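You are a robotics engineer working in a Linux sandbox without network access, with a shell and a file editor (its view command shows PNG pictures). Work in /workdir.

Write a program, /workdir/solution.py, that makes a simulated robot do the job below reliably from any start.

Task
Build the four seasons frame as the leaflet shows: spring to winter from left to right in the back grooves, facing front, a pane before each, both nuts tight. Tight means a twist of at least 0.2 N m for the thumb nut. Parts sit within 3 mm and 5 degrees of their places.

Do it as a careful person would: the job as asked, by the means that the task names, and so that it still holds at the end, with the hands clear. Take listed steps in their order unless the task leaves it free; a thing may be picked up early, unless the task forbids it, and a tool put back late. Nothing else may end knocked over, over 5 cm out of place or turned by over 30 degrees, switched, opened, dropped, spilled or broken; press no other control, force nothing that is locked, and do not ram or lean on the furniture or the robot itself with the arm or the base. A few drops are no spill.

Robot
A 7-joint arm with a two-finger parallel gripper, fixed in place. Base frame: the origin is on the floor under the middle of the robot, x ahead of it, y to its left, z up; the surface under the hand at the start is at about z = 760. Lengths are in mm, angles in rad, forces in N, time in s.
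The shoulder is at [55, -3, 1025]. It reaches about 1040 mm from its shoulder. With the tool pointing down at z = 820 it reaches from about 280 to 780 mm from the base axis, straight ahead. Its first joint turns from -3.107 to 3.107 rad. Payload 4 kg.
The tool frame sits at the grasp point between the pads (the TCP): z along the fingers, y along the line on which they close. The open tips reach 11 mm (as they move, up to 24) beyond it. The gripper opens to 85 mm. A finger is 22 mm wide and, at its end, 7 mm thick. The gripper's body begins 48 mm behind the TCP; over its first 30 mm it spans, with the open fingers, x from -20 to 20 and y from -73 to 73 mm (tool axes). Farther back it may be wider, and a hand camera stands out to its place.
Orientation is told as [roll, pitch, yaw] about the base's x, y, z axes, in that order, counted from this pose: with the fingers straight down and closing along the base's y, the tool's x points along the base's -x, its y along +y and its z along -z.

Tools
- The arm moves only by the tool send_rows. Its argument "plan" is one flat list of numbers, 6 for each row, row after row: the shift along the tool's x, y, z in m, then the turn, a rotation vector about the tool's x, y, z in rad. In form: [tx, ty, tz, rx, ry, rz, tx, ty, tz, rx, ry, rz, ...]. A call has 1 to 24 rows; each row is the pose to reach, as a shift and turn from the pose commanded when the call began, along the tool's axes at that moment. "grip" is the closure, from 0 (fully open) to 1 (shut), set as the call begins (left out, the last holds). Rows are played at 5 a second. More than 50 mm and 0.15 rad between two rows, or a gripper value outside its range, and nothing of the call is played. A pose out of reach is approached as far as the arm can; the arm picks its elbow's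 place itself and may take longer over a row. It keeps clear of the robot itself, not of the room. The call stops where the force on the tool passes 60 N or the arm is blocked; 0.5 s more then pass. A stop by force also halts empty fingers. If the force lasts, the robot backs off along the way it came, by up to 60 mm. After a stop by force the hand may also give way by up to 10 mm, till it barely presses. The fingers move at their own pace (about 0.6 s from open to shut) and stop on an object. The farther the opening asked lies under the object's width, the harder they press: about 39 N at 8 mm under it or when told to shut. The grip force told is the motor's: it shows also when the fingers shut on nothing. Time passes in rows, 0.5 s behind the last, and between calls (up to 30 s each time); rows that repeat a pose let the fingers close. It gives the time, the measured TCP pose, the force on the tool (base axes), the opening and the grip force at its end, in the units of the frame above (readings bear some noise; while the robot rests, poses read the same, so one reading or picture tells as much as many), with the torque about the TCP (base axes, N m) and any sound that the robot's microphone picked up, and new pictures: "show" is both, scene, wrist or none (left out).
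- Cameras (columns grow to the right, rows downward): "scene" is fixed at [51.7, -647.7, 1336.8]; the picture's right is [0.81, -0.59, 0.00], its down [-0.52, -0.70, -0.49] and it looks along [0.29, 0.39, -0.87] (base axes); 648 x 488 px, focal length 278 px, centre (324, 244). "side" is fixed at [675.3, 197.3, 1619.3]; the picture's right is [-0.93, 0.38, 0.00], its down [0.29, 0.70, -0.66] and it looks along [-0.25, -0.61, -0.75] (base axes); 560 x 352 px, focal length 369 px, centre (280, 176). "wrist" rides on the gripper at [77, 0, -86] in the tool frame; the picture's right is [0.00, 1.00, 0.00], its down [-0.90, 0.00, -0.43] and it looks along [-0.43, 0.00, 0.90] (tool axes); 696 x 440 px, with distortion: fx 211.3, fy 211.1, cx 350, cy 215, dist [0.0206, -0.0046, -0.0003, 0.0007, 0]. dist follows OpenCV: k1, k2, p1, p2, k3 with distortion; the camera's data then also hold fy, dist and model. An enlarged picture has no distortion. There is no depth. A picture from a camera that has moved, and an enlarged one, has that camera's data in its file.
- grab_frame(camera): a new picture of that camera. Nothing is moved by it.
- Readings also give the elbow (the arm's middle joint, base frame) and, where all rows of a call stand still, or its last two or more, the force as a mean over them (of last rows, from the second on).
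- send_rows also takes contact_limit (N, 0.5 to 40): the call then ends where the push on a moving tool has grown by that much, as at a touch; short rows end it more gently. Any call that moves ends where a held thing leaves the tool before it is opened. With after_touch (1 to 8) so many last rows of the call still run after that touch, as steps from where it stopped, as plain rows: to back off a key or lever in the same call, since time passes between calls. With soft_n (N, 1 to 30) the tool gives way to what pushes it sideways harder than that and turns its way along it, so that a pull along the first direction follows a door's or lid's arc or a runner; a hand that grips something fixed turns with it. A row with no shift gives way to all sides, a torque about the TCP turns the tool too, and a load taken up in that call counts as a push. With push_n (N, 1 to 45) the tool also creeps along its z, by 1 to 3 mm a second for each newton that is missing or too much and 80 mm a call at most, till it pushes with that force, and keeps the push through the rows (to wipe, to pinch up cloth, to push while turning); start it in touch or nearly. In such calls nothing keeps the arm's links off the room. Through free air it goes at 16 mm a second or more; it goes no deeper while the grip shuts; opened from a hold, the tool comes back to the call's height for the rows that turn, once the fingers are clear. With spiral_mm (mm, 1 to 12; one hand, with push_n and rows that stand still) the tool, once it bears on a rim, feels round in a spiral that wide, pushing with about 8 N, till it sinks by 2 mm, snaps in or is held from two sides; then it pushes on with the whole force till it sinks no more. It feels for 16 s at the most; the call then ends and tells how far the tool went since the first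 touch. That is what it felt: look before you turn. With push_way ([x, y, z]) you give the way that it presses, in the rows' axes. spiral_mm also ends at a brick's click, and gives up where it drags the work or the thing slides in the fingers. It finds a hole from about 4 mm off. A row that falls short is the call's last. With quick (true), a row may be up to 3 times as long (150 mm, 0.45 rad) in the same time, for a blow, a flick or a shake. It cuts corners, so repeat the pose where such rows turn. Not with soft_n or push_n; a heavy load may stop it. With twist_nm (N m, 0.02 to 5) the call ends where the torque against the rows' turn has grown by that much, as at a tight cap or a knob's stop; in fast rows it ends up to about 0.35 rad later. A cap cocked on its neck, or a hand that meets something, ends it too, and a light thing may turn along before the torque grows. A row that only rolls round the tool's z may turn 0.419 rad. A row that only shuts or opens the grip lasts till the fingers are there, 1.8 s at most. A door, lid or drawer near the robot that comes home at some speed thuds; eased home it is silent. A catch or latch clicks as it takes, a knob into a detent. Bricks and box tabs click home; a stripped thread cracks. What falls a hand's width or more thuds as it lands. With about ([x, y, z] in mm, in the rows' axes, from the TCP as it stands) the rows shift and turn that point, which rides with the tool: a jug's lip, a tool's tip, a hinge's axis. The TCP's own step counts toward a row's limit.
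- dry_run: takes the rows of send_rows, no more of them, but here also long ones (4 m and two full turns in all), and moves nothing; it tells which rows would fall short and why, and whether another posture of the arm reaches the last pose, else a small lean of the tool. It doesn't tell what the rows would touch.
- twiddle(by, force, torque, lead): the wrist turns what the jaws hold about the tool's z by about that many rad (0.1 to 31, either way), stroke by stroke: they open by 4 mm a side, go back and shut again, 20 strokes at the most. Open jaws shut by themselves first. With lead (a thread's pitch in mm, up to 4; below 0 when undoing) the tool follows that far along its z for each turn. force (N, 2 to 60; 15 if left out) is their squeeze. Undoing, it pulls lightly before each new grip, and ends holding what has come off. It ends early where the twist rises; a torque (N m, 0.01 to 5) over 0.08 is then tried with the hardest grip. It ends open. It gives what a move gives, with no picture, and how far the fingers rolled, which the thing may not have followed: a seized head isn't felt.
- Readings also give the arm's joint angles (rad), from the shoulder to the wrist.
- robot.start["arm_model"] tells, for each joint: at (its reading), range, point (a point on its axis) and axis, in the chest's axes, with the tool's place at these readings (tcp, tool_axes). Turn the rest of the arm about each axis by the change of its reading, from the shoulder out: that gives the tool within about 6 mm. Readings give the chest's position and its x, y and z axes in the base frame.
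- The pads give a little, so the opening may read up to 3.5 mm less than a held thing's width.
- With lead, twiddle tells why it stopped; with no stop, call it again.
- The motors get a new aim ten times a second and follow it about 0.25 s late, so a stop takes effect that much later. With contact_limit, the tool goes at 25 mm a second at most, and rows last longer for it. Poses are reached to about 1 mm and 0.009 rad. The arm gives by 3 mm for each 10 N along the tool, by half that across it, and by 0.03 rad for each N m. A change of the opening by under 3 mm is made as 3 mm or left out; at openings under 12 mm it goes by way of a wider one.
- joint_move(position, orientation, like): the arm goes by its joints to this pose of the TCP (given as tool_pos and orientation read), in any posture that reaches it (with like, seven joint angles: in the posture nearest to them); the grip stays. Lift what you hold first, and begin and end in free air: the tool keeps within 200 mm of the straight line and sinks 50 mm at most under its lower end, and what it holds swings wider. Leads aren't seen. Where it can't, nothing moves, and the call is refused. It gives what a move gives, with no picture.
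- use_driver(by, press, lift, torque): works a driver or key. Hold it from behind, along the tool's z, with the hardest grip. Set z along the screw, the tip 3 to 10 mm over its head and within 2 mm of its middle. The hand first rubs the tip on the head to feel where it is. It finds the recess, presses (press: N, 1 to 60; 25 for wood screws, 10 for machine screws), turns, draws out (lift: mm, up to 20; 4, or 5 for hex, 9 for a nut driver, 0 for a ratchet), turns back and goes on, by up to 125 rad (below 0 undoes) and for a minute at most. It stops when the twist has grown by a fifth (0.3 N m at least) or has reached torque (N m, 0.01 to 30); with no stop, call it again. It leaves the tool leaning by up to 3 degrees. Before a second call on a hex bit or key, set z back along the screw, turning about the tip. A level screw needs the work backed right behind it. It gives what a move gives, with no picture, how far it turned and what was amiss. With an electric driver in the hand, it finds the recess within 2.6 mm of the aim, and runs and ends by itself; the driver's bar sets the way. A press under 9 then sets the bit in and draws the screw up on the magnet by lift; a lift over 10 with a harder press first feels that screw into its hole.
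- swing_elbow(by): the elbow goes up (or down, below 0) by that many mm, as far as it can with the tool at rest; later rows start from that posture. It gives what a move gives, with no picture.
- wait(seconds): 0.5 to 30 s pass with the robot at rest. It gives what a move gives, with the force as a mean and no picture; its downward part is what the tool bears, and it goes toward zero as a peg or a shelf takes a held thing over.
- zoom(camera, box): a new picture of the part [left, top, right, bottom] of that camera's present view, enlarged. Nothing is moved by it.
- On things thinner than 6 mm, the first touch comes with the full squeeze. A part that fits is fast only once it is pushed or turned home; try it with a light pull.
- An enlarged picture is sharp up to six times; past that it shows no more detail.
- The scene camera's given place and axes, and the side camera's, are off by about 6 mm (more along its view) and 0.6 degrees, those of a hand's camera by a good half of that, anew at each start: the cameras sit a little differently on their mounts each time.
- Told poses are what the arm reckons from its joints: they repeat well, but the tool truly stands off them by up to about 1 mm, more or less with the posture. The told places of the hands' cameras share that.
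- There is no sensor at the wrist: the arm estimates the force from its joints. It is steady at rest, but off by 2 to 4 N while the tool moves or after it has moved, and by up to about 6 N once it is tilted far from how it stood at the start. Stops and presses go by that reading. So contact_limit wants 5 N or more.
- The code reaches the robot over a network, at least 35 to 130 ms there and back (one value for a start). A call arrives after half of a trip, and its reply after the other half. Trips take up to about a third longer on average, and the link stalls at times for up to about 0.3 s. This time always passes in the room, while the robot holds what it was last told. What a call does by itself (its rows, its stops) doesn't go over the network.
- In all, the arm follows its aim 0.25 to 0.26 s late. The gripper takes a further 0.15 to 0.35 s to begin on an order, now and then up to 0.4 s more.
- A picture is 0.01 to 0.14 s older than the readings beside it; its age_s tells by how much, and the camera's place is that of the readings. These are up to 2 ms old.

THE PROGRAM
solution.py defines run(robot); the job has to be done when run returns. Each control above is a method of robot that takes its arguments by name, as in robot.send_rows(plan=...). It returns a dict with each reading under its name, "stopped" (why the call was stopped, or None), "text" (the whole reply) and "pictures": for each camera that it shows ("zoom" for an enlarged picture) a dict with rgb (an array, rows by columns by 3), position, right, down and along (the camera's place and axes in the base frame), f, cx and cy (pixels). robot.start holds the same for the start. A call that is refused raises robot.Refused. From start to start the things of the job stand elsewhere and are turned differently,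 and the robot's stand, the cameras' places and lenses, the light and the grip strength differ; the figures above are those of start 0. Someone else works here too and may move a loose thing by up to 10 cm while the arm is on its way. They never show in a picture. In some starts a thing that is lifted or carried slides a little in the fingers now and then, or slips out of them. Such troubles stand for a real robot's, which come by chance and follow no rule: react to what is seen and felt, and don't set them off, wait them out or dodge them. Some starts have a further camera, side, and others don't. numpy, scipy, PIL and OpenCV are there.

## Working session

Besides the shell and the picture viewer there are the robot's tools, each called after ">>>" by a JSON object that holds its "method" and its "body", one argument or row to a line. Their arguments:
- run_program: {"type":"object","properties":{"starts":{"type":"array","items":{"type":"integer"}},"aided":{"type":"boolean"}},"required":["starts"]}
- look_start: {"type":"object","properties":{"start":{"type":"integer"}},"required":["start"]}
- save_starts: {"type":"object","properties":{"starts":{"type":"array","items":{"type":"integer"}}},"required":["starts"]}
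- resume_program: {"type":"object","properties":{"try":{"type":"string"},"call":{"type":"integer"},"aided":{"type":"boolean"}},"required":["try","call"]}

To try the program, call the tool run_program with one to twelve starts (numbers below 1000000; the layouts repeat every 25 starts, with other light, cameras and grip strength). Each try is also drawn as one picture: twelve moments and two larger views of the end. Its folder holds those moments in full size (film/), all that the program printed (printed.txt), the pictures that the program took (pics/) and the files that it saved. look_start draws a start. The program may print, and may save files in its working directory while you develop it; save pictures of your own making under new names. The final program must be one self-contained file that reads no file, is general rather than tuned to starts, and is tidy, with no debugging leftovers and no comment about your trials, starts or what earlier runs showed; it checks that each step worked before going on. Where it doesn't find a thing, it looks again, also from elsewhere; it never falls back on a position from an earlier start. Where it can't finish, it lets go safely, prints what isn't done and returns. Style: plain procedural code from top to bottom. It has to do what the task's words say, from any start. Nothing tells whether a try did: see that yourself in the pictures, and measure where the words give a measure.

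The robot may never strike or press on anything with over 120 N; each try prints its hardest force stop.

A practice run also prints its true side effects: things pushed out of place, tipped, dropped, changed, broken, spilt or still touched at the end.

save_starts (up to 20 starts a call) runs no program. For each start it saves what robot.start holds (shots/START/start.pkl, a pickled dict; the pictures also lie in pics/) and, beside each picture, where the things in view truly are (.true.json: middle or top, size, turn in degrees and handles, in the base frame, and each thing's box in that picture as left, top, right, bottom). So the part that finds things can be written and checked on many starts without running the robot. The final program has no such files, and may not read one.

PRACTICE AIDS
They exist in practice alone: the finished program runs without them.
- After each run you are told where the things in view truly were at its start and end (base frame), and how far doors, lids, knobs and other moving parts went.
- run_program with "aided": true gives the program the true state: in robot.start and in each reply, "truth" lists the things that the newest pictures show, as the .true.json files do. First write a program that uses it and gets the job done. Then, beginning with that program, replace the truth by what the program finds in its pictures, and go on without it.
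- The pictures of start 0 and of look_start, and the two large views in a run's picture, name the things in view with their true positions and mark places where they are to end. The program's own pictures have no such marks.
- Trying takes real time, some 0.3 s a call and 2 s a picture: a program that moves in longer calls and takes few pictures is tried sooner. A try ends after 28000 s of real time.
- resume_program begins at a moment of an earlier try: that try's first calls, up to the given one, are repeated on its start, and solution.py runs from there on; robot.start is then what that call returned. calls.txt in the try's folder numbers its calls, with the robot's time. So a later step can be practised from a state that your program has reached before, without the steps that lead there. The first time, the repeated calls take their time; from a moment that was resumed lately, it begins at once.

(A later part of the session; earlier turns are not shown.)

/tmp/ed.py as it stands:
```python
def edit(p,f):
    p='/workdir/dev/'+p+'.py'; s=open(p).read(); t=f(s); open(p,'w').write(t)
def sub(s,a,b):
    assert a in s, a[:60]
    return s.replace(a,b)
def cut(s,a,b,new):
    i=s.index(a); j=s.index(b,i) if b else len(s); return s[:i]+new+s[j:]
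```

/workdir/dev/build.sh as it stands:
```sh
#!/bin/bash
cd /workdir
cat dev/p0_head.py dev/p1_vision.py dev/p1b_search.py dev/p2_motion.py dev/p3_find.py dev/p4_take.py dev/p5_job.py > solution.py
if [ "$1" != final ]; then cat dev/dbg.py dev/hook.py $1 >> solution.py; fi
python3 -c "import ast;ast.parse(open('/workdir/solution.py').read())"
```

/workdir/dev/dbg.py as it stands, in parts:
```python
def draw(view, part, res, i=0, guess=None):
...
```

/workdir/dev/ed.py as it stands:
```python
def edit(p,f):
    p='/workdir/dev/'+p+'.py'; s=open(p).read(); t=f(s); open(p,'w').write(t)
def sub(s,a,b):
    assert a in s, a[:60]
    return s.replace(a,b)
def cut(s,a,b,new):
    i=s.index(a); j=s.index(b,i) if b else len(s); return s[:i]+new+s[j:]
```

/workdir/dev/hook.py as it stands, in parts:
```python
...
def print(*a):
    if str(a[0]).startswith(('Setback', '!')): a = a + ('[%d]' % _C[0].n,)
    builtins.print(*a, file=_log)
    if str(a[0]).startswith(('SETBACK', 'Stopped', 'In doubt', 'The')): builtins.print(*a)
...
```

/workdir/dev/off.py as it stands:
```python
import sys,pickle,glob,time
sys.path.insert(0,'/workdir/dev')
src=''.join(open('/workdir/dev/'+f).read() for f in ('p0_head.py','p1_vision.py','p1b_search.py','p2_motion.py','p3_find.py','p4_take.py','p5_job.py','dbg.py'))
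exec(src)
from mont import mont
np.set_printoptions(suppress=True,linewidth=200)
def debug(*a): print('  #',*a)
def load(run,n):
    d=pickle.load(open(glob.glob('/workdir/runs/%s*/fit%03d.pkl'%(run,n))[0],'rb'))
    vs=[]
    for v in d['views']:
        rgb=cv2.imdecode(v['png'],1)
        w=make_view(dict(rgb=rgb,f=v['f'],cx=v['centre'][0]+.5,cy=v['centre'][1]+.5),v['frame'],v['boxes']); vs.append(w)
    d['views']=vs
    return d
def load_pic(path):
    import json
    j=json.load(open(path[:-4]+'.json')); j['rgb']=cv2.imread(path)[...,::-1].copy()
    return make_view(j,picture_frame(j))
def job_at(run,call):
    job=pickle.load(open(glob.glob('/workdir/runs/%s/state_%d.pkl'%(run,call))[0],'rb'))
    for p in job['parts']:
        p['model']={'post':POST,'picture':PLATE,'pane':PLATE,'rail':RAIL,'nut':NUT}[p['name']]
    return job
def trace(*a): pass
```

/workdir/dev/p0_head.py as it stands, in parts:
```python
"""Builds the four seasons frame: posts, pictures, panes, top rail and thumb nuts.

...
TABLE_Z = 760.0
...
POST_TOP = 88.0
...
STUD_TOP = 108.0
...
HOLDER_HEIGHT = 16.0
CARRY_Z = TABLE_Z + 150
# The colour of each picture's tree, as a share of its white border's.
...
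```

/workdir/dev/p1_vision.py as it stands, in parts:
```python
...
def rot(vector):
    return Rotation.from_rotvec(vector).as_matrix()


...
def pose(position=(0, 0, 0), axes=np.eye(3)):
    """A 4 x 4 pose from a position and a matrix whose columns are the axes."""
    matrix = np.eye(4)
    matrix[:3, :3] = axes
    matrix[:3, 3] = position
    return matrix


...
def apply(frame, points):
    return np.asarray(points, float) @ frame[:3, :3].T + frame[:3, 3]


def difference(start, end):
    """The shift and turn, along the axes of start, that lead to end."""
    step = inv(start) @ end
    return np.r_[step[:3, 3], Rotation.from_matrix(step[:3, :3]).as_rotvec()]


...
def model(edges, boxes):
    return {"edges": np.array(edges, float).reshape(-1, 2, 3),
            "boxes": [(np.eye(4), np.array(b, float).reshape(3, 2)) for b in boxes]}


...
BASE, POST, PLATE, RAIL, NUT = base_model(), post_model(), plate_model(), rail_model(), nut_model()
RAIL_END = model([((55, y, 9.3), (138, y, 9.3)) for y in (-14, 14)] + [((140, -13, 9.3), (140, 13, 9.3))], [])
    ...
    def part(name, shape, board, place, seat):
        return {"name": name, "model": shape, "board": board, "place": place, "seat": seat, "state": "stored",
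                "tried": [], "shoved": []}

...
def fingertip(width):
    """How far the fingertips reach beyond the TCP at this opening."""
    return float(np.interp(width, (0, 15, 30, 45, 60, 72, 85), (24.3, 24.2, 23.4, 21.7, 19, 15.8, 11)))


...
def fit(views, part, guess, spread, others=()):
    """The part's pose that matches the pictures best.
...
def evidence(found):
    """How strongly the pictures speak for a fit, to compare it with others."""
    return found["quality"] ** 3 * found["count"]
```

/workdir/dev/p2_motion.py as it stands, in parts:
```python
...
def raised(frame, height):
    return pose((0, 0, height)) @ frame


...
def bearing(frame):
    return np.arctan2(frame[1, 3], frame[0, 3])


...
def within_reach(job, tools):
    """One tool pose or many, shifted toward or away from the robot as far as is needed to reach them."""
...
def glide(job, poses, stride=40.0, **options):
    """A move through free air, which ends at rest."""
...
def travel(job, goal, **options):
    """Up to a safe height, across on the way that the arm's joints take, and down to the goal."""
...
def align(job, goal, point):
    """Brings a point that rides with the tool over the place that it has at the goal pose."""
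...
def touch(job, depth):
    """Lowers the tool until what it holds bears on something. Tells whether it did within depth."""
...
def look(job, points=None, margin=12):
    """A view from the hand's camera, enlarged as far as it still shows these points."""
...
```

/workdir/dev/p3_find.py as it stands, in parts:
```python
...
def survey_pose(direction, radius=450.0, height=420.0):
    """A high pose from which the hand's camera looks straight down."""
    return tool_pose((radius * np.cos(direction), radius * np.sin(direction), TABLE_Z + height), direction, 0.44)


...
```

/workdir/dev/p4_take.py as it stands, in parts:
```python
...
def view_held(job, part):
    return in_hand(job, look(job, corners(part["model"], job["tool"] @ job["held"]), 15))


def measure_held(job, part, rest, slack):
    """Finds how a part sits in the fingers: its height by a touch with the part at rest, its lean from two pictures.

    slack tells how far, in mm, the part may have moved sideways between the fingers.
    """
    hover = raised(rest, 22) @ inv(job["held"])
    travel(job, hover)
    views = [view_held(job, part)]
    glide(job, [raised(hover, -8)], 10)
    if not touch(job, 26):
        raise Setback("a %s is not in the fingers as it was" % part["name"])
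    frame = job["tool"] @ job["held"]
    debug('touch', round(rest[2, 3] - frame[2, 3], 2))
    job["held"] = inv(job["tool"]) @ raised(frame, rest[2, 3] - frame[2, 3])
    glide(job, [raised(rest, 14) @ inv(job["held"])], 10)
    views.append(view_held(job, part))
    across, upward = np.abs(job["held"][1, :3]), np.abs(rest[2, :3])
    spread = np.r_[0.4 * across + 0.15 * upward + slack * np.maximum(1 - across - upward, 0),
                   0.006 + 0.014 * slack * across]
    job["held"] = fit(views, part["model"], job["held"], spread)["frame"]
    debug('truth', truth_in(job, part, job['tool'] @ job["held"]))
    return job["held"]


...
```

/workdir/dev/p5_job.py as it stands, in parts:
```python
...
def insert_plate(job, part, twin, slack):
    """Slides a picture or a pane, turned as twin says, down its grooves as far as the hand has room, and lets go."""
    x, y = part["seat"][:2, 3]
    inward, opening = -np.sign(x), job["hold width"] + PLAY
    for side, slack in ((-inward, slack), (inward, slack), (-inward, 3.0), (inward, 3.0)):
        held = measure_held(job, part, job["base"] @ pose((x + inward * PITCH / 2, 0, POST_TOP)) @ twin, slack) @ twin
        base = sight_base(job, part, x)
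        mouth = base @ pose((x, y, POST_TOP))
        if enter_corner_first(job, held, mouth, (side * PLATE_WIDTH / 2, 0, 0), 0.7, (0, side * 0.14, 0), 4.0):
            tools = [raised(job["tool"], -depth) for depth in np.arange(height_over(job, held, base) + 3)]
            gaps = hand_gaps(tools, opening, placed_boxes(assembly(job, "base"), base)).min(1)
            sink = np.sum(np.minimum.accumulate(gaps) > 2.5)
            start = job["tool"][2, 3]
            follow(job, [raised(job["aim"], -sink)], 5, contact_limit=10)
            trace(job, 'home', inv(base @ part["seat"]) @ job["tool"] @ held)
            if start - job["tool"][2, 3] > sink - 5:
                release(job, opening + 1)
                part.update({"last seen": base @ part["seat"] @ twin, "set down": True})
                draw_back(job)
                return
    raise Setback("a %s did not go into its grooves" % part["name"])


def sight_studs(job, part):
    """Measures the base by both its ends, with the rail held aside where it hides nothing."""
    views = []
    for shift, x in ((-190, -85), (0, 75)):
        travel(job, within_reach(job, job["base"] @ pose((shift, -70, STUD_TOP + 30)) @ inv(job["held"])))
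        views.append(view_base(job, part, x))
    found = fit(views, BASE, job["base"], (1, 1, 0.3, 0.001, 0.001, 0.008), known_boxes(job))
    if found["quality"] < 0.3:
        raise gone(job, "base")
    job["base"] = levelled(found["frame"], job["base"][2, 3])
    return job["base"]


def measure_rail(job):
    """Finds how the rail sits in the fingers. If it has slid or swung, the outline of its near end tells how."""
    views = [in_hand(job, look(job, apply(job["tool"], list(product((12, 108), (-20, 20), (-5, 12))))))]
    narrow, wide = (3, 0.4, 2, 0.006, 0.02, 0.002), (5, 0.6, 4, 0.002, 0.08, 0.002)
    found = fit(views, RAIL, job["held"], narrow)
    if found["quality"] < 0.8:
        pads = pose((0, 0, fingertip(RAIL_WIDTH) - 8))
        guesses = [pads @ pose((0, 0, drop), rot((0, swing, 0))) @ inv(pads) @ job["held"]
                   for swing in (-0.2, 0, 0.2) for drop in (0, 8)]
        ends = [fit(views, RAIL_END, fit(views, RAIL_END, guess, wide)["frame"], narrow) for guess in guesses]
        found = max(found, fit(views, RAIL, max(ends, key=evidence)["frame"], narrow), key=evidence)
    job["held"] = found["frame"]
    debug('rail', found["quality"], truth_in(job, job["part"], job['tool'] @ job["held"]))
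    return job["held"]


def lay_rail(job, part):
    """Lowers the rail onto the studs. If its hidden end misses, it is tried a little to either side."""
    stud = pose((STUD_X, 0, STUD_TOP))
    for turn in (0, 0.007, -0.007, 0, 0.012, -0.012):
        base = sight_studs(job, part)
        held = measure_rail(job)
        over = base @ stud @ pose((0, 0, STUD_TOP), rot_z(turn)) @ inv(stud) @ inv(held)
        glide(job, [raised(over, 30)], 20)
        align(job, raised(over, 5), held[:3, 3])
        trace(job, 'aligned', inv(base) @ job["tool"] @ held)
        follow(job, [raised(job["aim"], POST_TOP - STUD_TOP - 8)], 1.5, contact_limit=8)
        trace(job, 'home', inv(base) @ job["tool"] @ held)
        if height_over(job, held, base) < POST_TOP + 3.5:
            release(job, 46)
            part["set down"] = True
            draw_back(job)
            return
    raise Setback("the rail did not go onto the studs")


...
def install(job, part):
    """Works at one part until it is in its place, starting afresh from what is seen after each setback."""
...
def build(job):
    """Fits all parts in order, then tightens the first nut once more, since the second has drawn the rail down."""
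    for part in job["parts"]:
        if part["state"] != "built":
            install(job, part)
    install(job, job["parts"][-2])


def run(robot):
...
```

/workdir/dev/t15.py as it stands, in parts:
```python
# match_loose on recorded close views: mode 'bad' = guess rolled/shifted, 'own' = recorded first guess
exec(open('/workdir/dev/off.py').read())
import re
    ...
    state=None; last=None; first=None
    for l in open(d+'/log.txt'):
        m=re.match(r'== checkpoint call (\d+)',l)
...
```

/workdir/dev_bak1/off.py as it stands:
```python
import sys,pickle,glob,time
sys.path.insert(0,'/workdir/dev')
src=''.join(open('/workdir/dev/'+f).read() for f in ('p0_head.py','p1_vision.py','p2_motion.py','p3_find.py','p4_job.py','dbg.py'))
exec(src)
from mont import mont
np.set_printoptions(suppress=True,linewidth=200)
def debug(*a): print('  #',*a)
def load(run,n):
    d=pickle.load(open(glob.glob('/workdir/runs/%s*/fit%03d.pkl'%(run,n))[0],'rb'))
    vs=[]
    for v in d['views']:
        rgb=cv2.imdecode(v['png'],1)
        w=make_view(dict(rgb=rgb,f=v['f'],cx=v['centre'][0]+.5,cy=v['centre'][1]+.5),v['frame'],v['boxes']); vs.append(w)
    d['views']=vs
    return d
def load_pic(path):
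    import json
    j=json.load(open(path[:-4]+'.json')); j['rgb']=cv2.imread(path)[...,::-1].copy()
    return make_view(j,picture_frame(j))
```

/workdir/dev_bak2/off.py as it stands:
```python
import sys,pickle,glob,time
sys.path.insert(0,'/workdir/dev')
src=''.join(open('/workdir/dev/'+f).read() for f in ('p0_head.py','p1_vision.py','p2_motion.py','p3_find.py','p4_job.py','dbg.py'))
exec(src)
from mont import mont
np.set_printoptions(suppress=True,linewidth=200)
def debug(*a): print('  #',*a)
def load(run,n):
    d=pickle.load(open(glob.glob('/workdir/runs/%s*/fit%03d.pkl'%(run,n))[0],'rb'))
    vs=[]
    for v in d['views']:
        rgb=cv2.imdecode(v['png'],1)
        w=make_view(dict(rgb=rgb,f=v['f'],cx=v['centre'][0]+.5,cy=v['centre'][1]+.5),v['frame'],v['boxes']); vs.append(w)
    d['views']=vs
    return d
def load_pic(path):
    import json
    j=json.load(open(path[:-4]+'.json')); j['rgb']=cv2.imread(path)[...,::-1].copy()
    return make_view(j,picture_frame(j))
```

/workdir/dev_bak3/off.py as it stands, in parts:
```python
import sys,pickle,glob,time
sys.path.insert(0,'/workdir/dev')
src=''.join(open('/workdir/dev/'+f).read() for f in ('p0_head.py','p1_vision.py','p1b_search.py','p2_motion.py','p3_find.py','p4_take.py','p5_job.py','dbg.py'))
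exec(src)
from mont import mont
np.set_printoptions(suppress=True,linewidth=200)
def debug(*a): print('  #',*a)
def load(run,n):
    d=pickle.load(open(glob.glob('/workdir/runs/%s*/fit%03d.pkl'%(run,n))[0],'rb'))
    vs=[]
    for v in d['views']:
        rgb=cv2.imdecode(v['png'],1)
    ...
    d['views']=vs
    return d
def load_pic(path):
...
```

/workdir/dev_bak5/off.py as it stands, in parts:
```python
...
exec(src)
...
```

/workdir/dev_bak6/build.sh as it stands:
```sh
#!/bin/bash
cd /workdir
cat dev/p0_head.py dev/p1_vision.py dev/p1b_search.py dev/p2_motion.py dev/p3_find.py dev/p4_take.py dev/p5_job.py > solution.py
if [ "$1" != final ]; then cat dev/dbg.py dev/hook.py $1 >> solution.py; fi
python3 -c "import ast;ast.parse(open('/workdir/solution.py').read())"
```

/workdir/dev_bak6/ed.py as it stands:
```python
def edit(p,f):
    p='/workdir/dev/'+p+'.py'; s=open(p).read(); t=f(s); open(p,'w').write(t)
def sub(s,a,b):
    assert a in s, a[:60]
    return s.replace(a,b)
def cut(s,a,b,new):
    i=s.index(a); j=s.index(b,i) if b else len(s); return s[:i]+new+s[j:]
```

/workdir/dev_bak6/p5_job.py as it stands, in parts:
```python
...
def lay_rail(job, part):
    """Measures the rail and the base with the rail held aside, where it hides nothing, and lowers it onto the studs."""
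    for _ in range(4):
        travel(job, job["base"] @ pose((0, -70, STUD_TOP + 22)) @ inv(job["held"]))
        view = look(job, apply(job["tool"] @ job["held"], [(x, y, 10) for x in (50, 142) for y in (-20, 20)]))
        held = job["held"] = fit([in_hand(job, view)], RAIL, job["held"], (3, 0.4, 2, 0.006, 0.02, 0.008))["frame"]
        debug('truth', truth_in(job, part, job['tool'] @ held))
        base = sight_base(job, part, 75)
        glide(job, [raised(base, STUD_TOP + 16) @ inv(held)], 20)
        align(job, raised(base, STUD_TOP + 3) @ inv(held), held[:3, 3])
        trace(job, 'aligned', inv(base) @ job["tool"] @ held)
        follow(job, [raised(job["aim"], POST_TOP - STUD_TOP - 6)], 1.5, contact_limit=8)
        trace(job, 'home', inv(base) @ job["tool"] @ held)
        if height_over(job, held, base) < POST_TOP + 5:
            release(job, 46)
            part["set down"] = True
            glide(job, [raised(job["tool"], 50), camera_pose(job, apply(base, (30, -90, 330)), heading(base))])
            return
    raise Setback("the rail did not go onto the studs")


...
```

View /tmp/a.png

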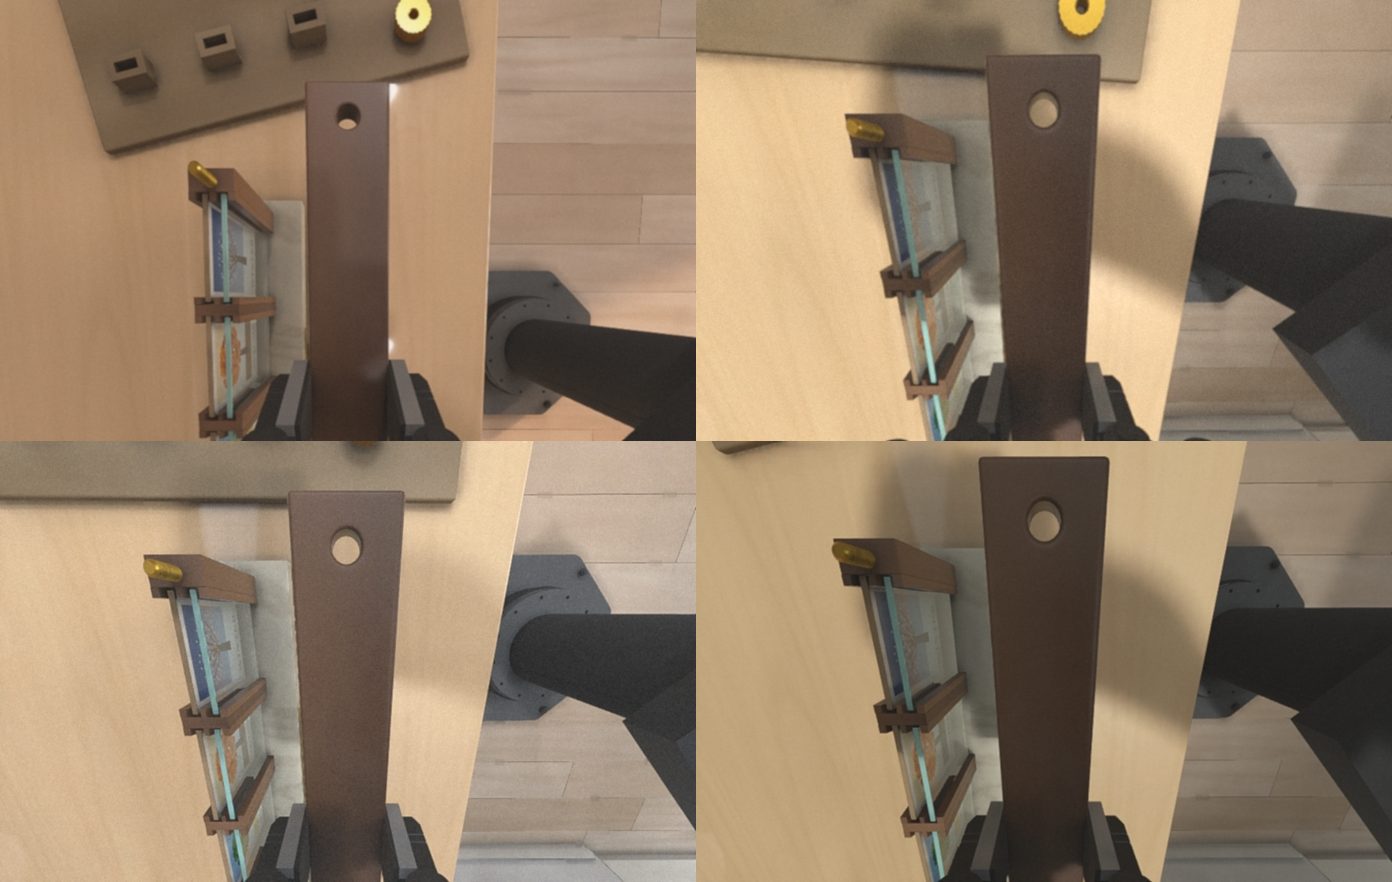

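```bash
cd /workdir; cat > /tmp/q.py <<'EOF'
exec(open('/workdir/dev/off.py').read())
import re
S=(3,.4,2,.006,.02,.002)
def end(w,z): return model([((55,y,z),(138,y,z)) for y in (-w,w)]+[((126+w,-13,z),(126+w,13,z))],[])
for d in sorted(glob.glob('runs/028_*'))+sorted(glob.glob('runs/029_*')):
    L=open(d+'/log.txt').read().split('\n'); k=0
    for i,l in enumerate(L):
        m=re.search(r'fit(\d+) lay_rail',l) or (re.search(r'fit(\d+) measure_rail',l) if 'sight_studs' in L[i-1] else None)
        if m and k<1:
            k+=1
            D=load(d[5:],int(m[1])); pads=pose((0,0,fingertip(28)-8)); out=[]
            for gam in (1,2.2):
                V=[dict(v,features=(v['rgb'].astype(np.float32)/160)**gam/gam) for v in D['views']]; END=end(14,9.3)
                G=[pads@pose((0,0,s2),rot((0,s,0)))@inv(pads)@D['guess'] for s in (-.2,0,.2) for s2 in (0,8)]
                F=[fit(V,END,fit(V,END,g,(5,.6,4,.002,.08,.002))['frame'],S) for g in G]; out.append(max(F,key=evidence))
            sh=lambda f:'%s q%.2f'%((difference(D['guess'],f['frame'])*[1,1,1,57.3,57.3,57.3]).round(1)[[0,1,2,4,5]],f.get('quality',0))
            t=[x for x in L[i:] if 'top rail' in x][0]
            print(re.sub(' +',' ',' '.join((d[-3:],m[1],*map(sh,out),'|| old',sh(D)[:-6],t[t.index('array')+6:]))))
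EOF
python3 /tmp/q.py
```

```text
300 075 [ 1.3 -0.2 -3.1 -0.7 0.2] q0.84 [ 1.2 -0.2 -2.9 -0.7 0.2] q0.75 || old [ 1.4 -0.2 -1.5 0.6 0.3] [-0.7, 0. , 1.4]), -135.0, 0)
301 072 [ 0.7 -0.1 -1.2 -0.3 -0. ] q0.82 [ 0.7 -0.1 -1.2 -0.3 -0. ] q0.76 || old [ 1. -0.1 -0.6 0.6 -0.1] [-1.7, 0. , 0.7]), -135.0, 0)
302 074 [ 0.7 -0.4 -1.3 0.6 0.1] q0.75 [-0.5 0.8 8.2 3. -0.2] q0.67 || old [ 0.5 -0. -1.9 0.4 -0.1] [-0.7, 0.6, 1.8]), -135.0, 0)
303 072 [-0.3 -0.3 -0.6 -0.4 0.3] q0.81 [-0.2 0.6 8. 3.6 -0.1] q0.76 || old [-0.1 -0.3 -0.3 0.4 0.3] [-0.8, -0.2, 0.3]), -135.0, 1)
304 072 [ 0.5 -0.1 -0.5 0.1 -0.2] q0.77 [ 0.5 -0.1 -0.5 0.1 -0.2] q0.69 || old [ 0.6 0.1 -0.7 0.6 -0.3] [0.1, 0.4, 0.9]), -135.0, 0)
305 072 [ 0.2 0.4 0.9 0.9 -0.1] q0.87 [ 0.2 0.5 1.9 1.3 -0.1] q0.81 || old [ 0.3 0.3 -0.7 0.7 -0.1] [-0.9, -0.2, 1.2]), -135.0, 0)
306 072 [ 0.8 0.5 -2.3 -0.4 0.3] q0.80 [ 0.7 0.5 -2.5 -0.6 0.3] q0.72 || old [ 0.3 0.3 -1.9 0.4 0.4] [-0.1, -0.2, 1.6]), -134.0, 0)
307 128 [ 0.8 0.6 -0.6 0. 0.3] q0.78 [ 0.7 0.6 -0.8 -0.3 0.3] q0.69 || old [ 0.9 0.4 -0.6 0.6 0.4] [-1.2, 0.3, 1.8]), -135.0, 1)
308 130 [0.3 0.8 5.6 3.2 0.1] q0.75 [0.3 0.8 6.5 3.5 0.1] q0.69 || old [ 0.4 0. -1.2 0.6 0.5] [-0. , -0.7, 1.4]), -135.0, 0)
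309 072 [ 3.7 0.2 -17.2 -12.6 0. ] q0.90 [ 3.5 0.2 -16.6 -12.3 0. ] q0.84 || old [ 0. 0.1 1.3 -1.2 0.2] [ 1.5, -0.6, -18. ]), -135.0, 13)
310 072 [ 0.5 0.7 0.4 -1.4 -0.3] q0.84 [ 0.5 0.7 0.8 -1.3 -0.3] q0.84 || old [ 0.6 0.5 0.2 -0.9 -0.2] [-0.2, -0. , -3.9]), -135.0, 4)
311 077 [ 1.7 -0.3 -1.1 -0.3 0.2] q0.81 [ 1.7 -0.3 -1. -0.2 0.2] q0.74 || old [ 1.5 -0.3 -0.7 0.4 0.1] [-0.6, 0.6, 0.7]), -135.0, 0)
109 197 [-0.2 -0.1 -1.8 -0. 0.2] q0.91 [-0.3 -0.1 -1.3 0.1 0.2] q0.88 || old [-0.1 0. -1.8 0.6 0.1] [-0.5, -0. , 1.9]), -135.0, 0)
308 073 [-0.9 0.6 3.2 1.7 0.1] q0.82 [-0.9 0.7 4.6 2.3 0.1] q0.75 || old [-0.8 0.6 -0.1 0.7 0.1] [ 0.8, -0.8, 0.4]), -135.0, 0)
309 073 [ 0.5 -0.1 -0.6 0. 0. ] q0.89 [ 0.5 -0.1 0.1 0.3 0. ] q0.80 || old [ 0.6 -0.1 -1. 0.4 0. ] [-1.2, -0.6, 1.6]), -135.0, 0)
310 073 [ 0.7 0.3 2.1 1.3 -0.2] q0.90 [ 0.6 0.4 2.6 1.5 -0.2] q0.89 || old [ 0.6 0.1 -0.7 0.2 -0. ] [ 0.2, -0.2, 0.3]), -135.0, 0)
312 117 [ 0.7 0.3 -0.8 0.5 -0. ] q0.82 [ 0.6 0.2 -0.5 0.4 -0. ] q0.77 || old [ 0.9 0.2 -1.7 0.6 0. ] [-1.1, 0.5, 2.1]), -135.0, 0)
313 073 [-0.5 -0.2 -1.3 -0.2 -0. ] q0.80 [-0.6 -0.3 -1.2 -0.2 -0. ] q0.74 || old [ 0.5 -0.2 -1.4 0.3 -0. ] [-1. , 0.4, 2.4]), -135.0, 0)
314 073 [ 1.2 0.6 7.3 4. -0.2] q0.67 [ 1. 0.6 7.9 4. -0.2] q0.62 || old [ 1.5 0. -1.1 0.6 -0. ] [-1.3, -1.1, -5.9]), -135.0, 0)
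315 129 [-0.4 0.4 -3.1 -2.9 0. ] q0.88 [-0.5 0.4 -2.4 -2.7 0. ] q0.86 || old [-0.5 0.3 -1.6 -1.4 0.1] [-0.4, -1.2, -1.5]), -135.0, 3)
316 073 [-0.2 0.3 3. 1.6 -0.1] q0.81 [-0.2 0.3 4.6 2.3 -0.1] q0.78 || old [-0.1 0. 0. 0.7 -0. ] [-0.3, -0.6, -2.5]), -135.0, 0)
317 222 [ 0.5 -0.1 1.9 1.5 0. ] q0.75 [0.5 0. 4.2 2.6 0. ] q0.68 || old [ 0.7 -0.1 -0.5 0.9 0. ] [-0.5, 0.3, -1.6]), -135.0, 0)
318 075 [ 0.4 -0.5 -1.4 -0. 0. ] q0.87 [ 0.3 -0.5 -2.2 -0.5 0. ] q0.82 || old [ 0.5 -0.4 -1.4 0.5 -0. ] [0. , 0.1, 1.4]), -135.0, 1)
319 073 [-1.3 -0.5 -0.2 0.2 0.2] q0.79 [-2.8 0.5 10.7 3.3 -0. ] q0.74 || old [-1.1 -0.3 -0.3 0.7 0.1] [0.6, 0.7, 0.9]), -135.0, 1)
```

```bash
cd /workdir; cat > /tmp/e.py <<'EOF'
exec(open('/workdir/dev/ed.py').read())
edit('p0_head',lambda s:sub(s,'CARRY_Z = TABLE_Z + 150','CARRY_Z = TABLE_Z + 157'))
def f(s):
    s=sub(s,'''    hover = raised(rest, 22) @ inv(job["held"])
    travel(job, hover)
    views = [view_held(job, part)]
    glide(job, [raised(hover, -8)], 10)
    if not touch(job, 26):''','''    travel(job, raised(rest, 26) @ inv(job["held"]))
    views = [view_held(job, part)]
    if not touch(job, 36):''')
    s=sub(s,'''    job["held"] = fit(views, part["model"], job["held"], spread)["frame"]
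''','''    found = fit(views, part["model"], job["held"], spread)
    if found["quality"] < 0.33:
        found = max([found] + [fit(views, part["model"], swung(job, angle), spread) for angle in (-0.2, -0.1, 0.1, 0.2)],
                    key=evidence)
    job["held"] = found["frame"]
''')
    s=sub(s,'''def measure_held(''','''def swung(job, angle, drop=0):
    """How the held part would sit after swinging between the pads and sliding toward the fingertips."""
    pads = pose((0, 0, fingertip(job["hold width"]) - 8))
    return pads @ pose((0, 0, drop), rot((0, angle, 0))) @ inv(pads) @ job["held"]


def measure_held(''')
    return s
edit('p4_take',f)
def f(s):
    s=cut(s,'def measure_rail','def lay_rail','''def measure_rail(job):
    """Finds how the rail sits in the fingers, in which it may have slid or swung, by the outline of its near end."""
    views = [in_hand(job, look(job, apply(job["tool"], list(product((12, 108), (-20, 20), (-5, 12))))))]
    guesses = [swung(job, angle, drop) for angle in (-0.2, 0, 0.2) for drop in (0, 8)]
    rough = max((fit(views, RAIL_END, guess, (5, 0.6, 4, 0.002, 0.08, 0.002)) for guess in guesses), key=evidence)
    moved = np.linalg.norm(difference(job["held"], rough["frame"])[:3]) > 5
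    job["held"] = fit(views, RAIL_END, rough["frame"] if moved else job["held"], (3, 0.4, 0.5, 0.002, 0.005, 0.001))["frame"]
    debug('rail', moved, truth_in(job, job["part"], job['tool'] @ rough["frame"]), truth_in(job, job["part"], job['tool'] @ job["held"]))
    return job["held"]


''')
    s=sub(s,'''    for shift, x in ((-190, -85), (0, 75)):
        travel(job, within_reach(job, job["base"] @ pose((shift, -70, STUD_TOP + 30)) @ inv(job["held"])))''','''    for aside, x in (((-190, -70), -85), ((0, -98), 75)):
        travel(job, within_reach(job, job["base"] @ pose((*aside, STUD_TOP + 30)) @ inv(job["held"])))''')
    s=sub(s,'''        glide(job, [raised(over, 30)], 20)
        align(job, raised(over, 5), held[:3, 3])''','''        travel(job, raised(over, 30))
        align(job, raised(over, 7), held[:3, 3])''')
    s=sub(s,'POST_TOP - STUD_TOP - 8)], 1.5','POST_TOP - STUD_TOP - 12)], 1.5')
    s=sub(s,'< POST_TOP + 3.5:','< POST_TOP + 5:')
    return s
edit('p5_job',f)
EOF
python3 /tmp/e.py; cat > /tmp/q.py <<'EOF'
exec(open('/workdir/dev/off.py').read())
import re
D=load('029_start317',26); job={'held':D['guess'],'hold width':14}
for V in (D['views'],D['views'][1:]):
  for a in (0,-.2,-.1,.1,.2):
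    f=fit(V,POST,swung(job,a),D['spread']); print(a,round(f['quality'],2),f['count'],(difference(D['guess'],f['frame'])*[1,1,1,57.3,57.3,57.3]).round(1))
def in_hand(job,v): return v
def truth_in(*a): return ''
def debug(*a): print(a[1],end=' ')
for d in sorted(glob.glob('runs/028_*'))+sorted(glob.glob('runs/029_*')):
    L=open(d+'/log.txt').read().split('\n'); k=0
    for i,l in enumerate(L):
        m=re.search(r'fit(\d+) lay_rail',l) or (re.search(r'fit(\d+) measure_rail',l) if 'sight_studs' in L[i-1] else None)
        if m and k<2:
            k+=1
            D=load(d[5:],int(m[1])); look=lambda *a:D['views'][0]
            h=measure_rail({'held':D['guess'],'hold width':28,'tool':np.eye(4),'part':0})
            print(d[-3:],re.sub(' +',' ',str((difference(D['guess'],h)*[1,1,1,57.3,57.3,57.3]).round(1))),end=' | ')
EOF
python3 /tmp/q.py
```

```text
0 0.23 54 [-2.2 -0.4 -0.1  0.1 -4.2 -0.1]
-0.2 0.2 68 [-16.3  -0.2   1.2  -0.    9.4   0.1]
-0.1 0.22 69 [-4.5  0.2 -0.1 -0.4  4.1  0.1]
0.1 0.23 87 [ 8.1  0.1  0.6 -0.1 -6.2  0.1]
0.2 0.21 90 [ 15.8   0.3   1.9  -0.  -11.    0.2]
0 0.25 27 [-2.5 -0.3 -0.2  0.2 -3.3 -0. ]
-0.2 0.27 28 [-17.5  -0.2   1.4   0.2  11.5  -0.1]
-0.1 0.33 31 [-6.3 -0.2  0.   0.3  5.1  0.1]
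0.1 0.21 46 [ 8.6  0.2  0.6 -0.  -6.7  0.1]
0.2 0.2 52 [ 15.9   0.2   1.9  -0.1 -11.8   0.2]
False 300 [ 1.1 0.2 -0.6 -0. 0.3 0.1] | False 301 [ 0.7 -0.1 -0.3 -0. 0.1 -0. ] | False 302 [ 0.5 -0.2 -0.9 0. 0.4 -0. ] | False 303 [-0.2 0. 0.1 -0. 0. 0.1] | False 304 [ 0.5 -0.3 -0.4 0. 0.2 -0.1] | False 305 [ 0.2 0.3 -0.4 -0. 0.3 -0. ] | False 305 [-0.2 0.5 -0.2 -0. 0.3 0. ] | False 306 [ 0.7 0.9 -0.7 -0. 0.3 0.1] | False 307 [ 0.8 0.9 -0.3 -0. 0.1 0.1] | False 308 [ 0.1 0.8 -0.1 -0. 0.2 0. ] | False 308 [-2. 0.1 0.6 0. -0.4 0. ] | True 309 [ 3.8 0.3 -17.7 -0. -12.7 0. ] | True 309 [ 2. 0.3 -16.7 -0.1 -7.2 0.2] | True 310 [ 1.1 0.1 -5.5 0. -4.2 -0. ] | False 311 [ 1.3 -0.1 -0.2 0. 0.1 0. ] | False 109 [-0.3 0.1 -0.8 -0. 0.4 0. ] | False 308 [-0.9 0.7 -0.1 -0. 0.1 0. ] | False 309 [ 0.5 -0. -0.4 0. 0.2 0. ] | False 310 [ 0.6 0.1 -0.2 -0. 0.2 -0. ] | False 312 [ 0.5 0.2 -0.6 -0. 0.3 -0. ] | False 313 [-0.5 -0.2 -0.3 0. 0.2 -0. ] | False 314 [ 0.6 0.1 -0.3 -0. 0.2 -0. ] | True 314 [ 0.4 -0.3 -12.4 0.1 -8.2 0. ] | False 315 [-0.3 0.4 0.4 -0. -0.3 0. ] | False 316 [-0.2 0.1 -0.1 -0. 0.1 -0. ] | False 317 [ 0.2 -0.1 -0.3 0. 0.2 0. ] | False 318 [ 0.3 -0.4 -0.6 0. 0.3 -0. ] | False 319 [-1.4 -0.2 -0.2 0. 0.1 0. ] | 
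```

```bash
cd /workdir; cat > /tmp/q.py <<'EOF'
exec(open('/workdir/dev/off.py').read())
D=load('029_start317',26); g=D['guess']@pose((0,0,-16.1)); job={'held':g,'hold width':14}
for a in (0,-.3,-.2,-.1,.1,.2,.3):
    f=fit(D['views'][:1],POST,swung(job,a),D['spread']); print(a,round(f['quality'],2),f['count'],(difference(g,f['frame'])*[1,1,1,57.3,57.3,57.3]).round(1))
EOF
python3 /tmp/q.py
```

```text
0 0.22 28 [-4.4 -0.4 -0.2  0.3 -2.8 -0.1]
-0.3 0.25 24 [-29.5   0.2   3.8  -0.2  17.8   0.1]
-0.2 0.22 25 [-20.    0.1   1.6  -0.2  12.2   0.1]
-0.1 0.26 28 [-6.5  0.1  0.  -0.2  4.4  0.1]
0.1 0.21 35 [10.2  0.1  0.7 -0.2 -5.4  0. ]
0.2 0.28 29 [ 20.9   0.2   2.6  -0.2 -11.9   0. ]
0.3 0.27 26 [ 29.4   0.2   5.   -0.2 -17.3   0. ]
```

```bash
cd /workdir; cat > /tmp/q.py <<'EOF'
exec(open('/workdir/dev/off.py').read())
D=load('029_start317',26); ims=[]
for vi,dz in ((0,-16.1),(1,0)):
  g=D['guess']@pose((0,0,dz)); job={'held':g,'hold width':14}; V=D['views'][vi:vi+1]
  F=[fit(V,POST,swung(job,a,d),(3,.4,3,.006,.04,.006)) for a in (-.3,-.2,-.1,0,.1,.2) for d in (-12,-6,0,6,12)]
  F.sort(key=lambda f:-evidence(f))
  for f in F[:3]: print(round(f['quality'],2),f['count'],(difference(g,f['frame'])*[1,1,1,57.3,57.3,57.3]).round(1))
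  ims.append(draw(V[0],POST,F[0]))
cv2.imwrite('/tmp/a.png',np.hstack(ims)[...,::-1])
EOF
python3 /tmp/q.py
```

```text
0.31 25 [ 19.    0.1  -0.7  -0.2 -11.6  -0. ]
0.3 26 [ 20.2   0.2   1.   -0.2 -11.9   0. ]
0.29 29 [ -9.2  -0.  -11.9   0.    2.9  -0.1]
0.4 33 [-6.9 -0.6 13.1  0.3 -4.4 -0.1]
0.39 35 [-0.2 -0.6  8.2  0.1 -9.6 -0. ]
0.38 32 [ 0.3 -0.3 11.7  0.3 -8.7  0. ]
```

View /tmp/a.png

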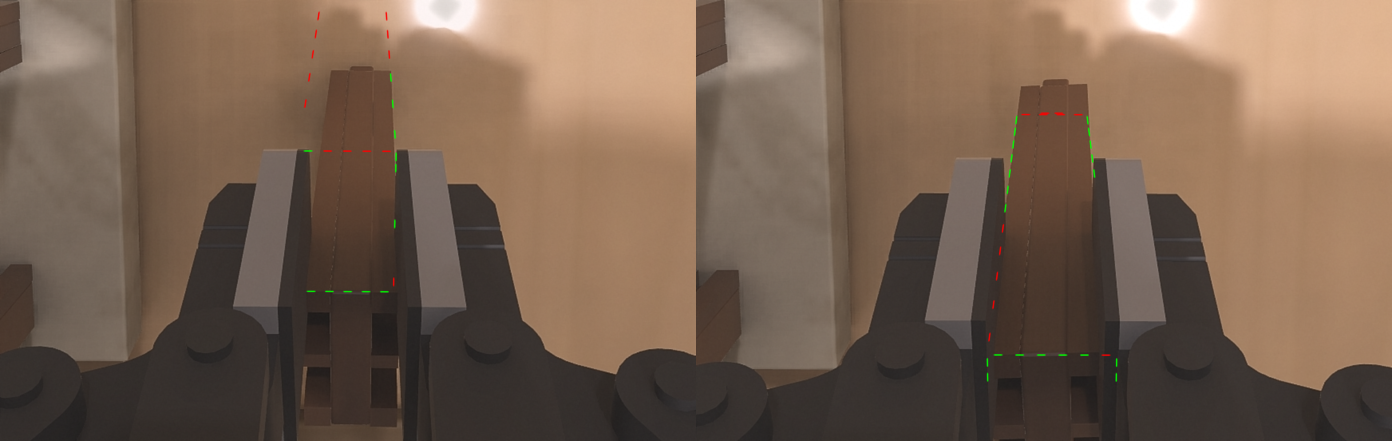

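```bash
cd /workdir; cat > /tmp/q.py <<'EOF'
exec(open('/workdir/dev/off.py').read())
D=load('029_start317',26); ims=[]
for vi,dz in ((0,-16.1),(1,0)):
  g=D['guess']@pose((0,0,dz)); V=D['views'][vi:vi+1]
  F=[fit(V,POST,g@pose((x,0,z),rot((0,a,0))),(3,.4,2,.006,.04,.006)) for a in (-.3,-.2,-.1,0,.1,.2,.3) for x in range(-24,13,6) for z in (0,6)]
  F.sort(key=lambda f:-evidence(f))
  for f in F[:5]: print(round(f['quality'],2),f['count'],(difference(g,f['frame'])*[1,1,1,57.3,57.3,57.3]).round(1))
  f=fit(V,POST,g,(6,.4,.15,.006,.12,.006));print('wide',round(f['quality'],2),f['count'],(difference(g,f['frame'])*[1,1,1,57.3,57.3,57.3]).round(1))
EOF
python3 /tmp/q.py
```

```text
0.5 31 [-2.2 -0.9  6.3 -0.  -9.9 -0.1]
0.5 31 [-2.2 -0.9  6.3  0.  -9.9 -0.1]
0.5 31 [-2.2 -0.9  6.5  0.  -9.8 -0.1]
0.5 31 [-2.1 -0.9  6.8  0.  -9.8 -0.1]
0.48 30 [ -2.2  -0.8   5.8   0.  -10.   -0.1]
wide 0.22 28 [-4.4 -0.4 -0.2  0.3 -2.8 -0.1]
0.55 35 [ -1.5  -0.8   0.2   0.1 -11.   -0. ]
0.55 35 [ -1.5  -0.7   0.6   0.1 -10.9  -0. ]
0.56 34 [ -1.5  -0.8   0.2   0.1 -11.   -0.1]
0.56 34 [ -1.5  -0.8   0.1   0.1 -11.1  -0.1]
0.56 32 [ -0.9  -0.7   4.1   0.3 -10.2  -0. ]
wide 0.26 27 [-2.2 -0.3 -0.2  0.1 -4.3 -0. ]
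```

```bash
cd /workdir; cat > /tmp/e.py <<'EOF'
exec(open('/workdir/dev/ed.py').read())
def f(s):
    s=cut(s,'''    if found["quality"] < 0.33:''','''    job["held"] = found["frame"]''','''    if found["quality"] < 0.33:
        level = job["tool"][:3, :3].T @ np.cross(job["tool"][:3, 1], (0, 0, 1))
        fits = [fit(views, part["model"], swung(job, angle, aside * level), spread)
                for angle, aside in product((-0.2, -0.1, 0, 0.1, 0.2), range(-15, 16, 5))]
        found = max([found] + [other for other in fits if other["quality"] > 0.42], key=evidence)
''')
    s=sub(s,'def swung(job, angle, drop=0):','def swung(job, angle, shift):')
    s=sub(s,'after swinging between the pads and sliding toward the fingertips','after swinging and sliding between the pads')
    s=sub(s,'pose((0, 0, drop), rot((0, angle, 0)))','pose(shift, rot((0, angle, 0)))')
    return s
edit('p4_take',f)
edit('p5_job',lambda s:sub(s,'swung(job, angle, drop)','swung(job, angle, (0, 0, drop))'))
EOF
python3 /tmp/e.py; cat > /tmp/q.py <<'EOF'
exec(open('/workdir/dev/off.py').read())
import re
for d in sorted(glob.glob('runs/02[6-9]_*')):
    L=open(d+'/log.txt').read().split('\n')
    for i,l in enumerate(L):
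        m=re.search(r'fit(\d+) measure_held q=(\S+)',l)
        if m and float(m[2])<.35 and 'rail' not in L[i+1]:
            D=load(d[5:],int(m[1])); g=D['guess']; job={'held':g,'hold width':14}; V=D['views'][('317' in d):]
            level=np.array([1.,0,0]) if '317' not in d else g[:3,0]
            t=time.time()
            f=max((fit(V,D['part'],swung(job,a,s*level),D['spread']) for a,s in product((-.2,-.1,0,.1,.2),range(-15,16,5))),key=evidence)
            print(d[5:],m[1],m[2],round(f['quality'],2),f['count'],(difference(g,f['frame'])*[1,1,1,57.3,57.3,57.3]).round(1),L[i+1][9:],round(time.time()-t,1))
EOF
python3 /tmp/q.py
```

```text
026_start223 042 0.24 0.31 60 [18.  -0.1 -7.1  0.1 -4.1 -0.1]  ('frame post', array([-4.3,  0.7,  0. ]), 53.0, 175) 1.9
027_start231 182 0.12 0.21 7 [ 0.1  0.   3.8  0.  -9.9 -0. ]  ('summer picture', array([ 7.1, -9.2, -2. ]), -135.0, 90) 0.5
027_start231 257 0.34 0.41 162 [-0.1 27.2  8.3  3.3 -0.   0.1]  ('winter picture', array([ 0.5,  0.3, -0.1]), -135.0, 0) 2.7
027_start232 143 0.28 0.37 133 [-0.8  6.5 -2.6  6.1  0.7  0.4]  ('clear pane', array([0.1, 5.8, 0.8]), -63.0, 84) 1.5
027_start237 095 0.33 0.34 76 [10.9  0.2  0.3  0.  -5.9  0.4]  ('summer picture', array([ 0.1, -0.2, -0.5]), -135.0, 1) 0.8
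029_start317 026 0.23 0.56 35 [ -1.3  -0.8   1.5   0.1 -10.7  -0. ]  ('frame post', array([-5.4, -0.9,  1. ]), 137.0, 11) 1.0
```

```bash
cd /workdir; cat > /tmp/e.py <<'EOF'
exec(open('/workdir/dev/ed.py').read())
edit('p4_take',lambda s:sub(sub(s,'found["quality"] < 0.33','found["quality"] < 0.3'),'other["quality"] > 0.42','other["quality"] > 0.45'))
edit('p5_job',lambda s:sub(s,'''    install(job, job["parts"][-2])
''','''    install(job, job["parts"][-2])
    travel(job, survey_pose(bearing(job["base"])))
'''))
EOF
python3 /tmp/e.py; bash dev/build.sh dev/x_nd.py; cp -r dev dev_bak7
```

```text
(no output)
```

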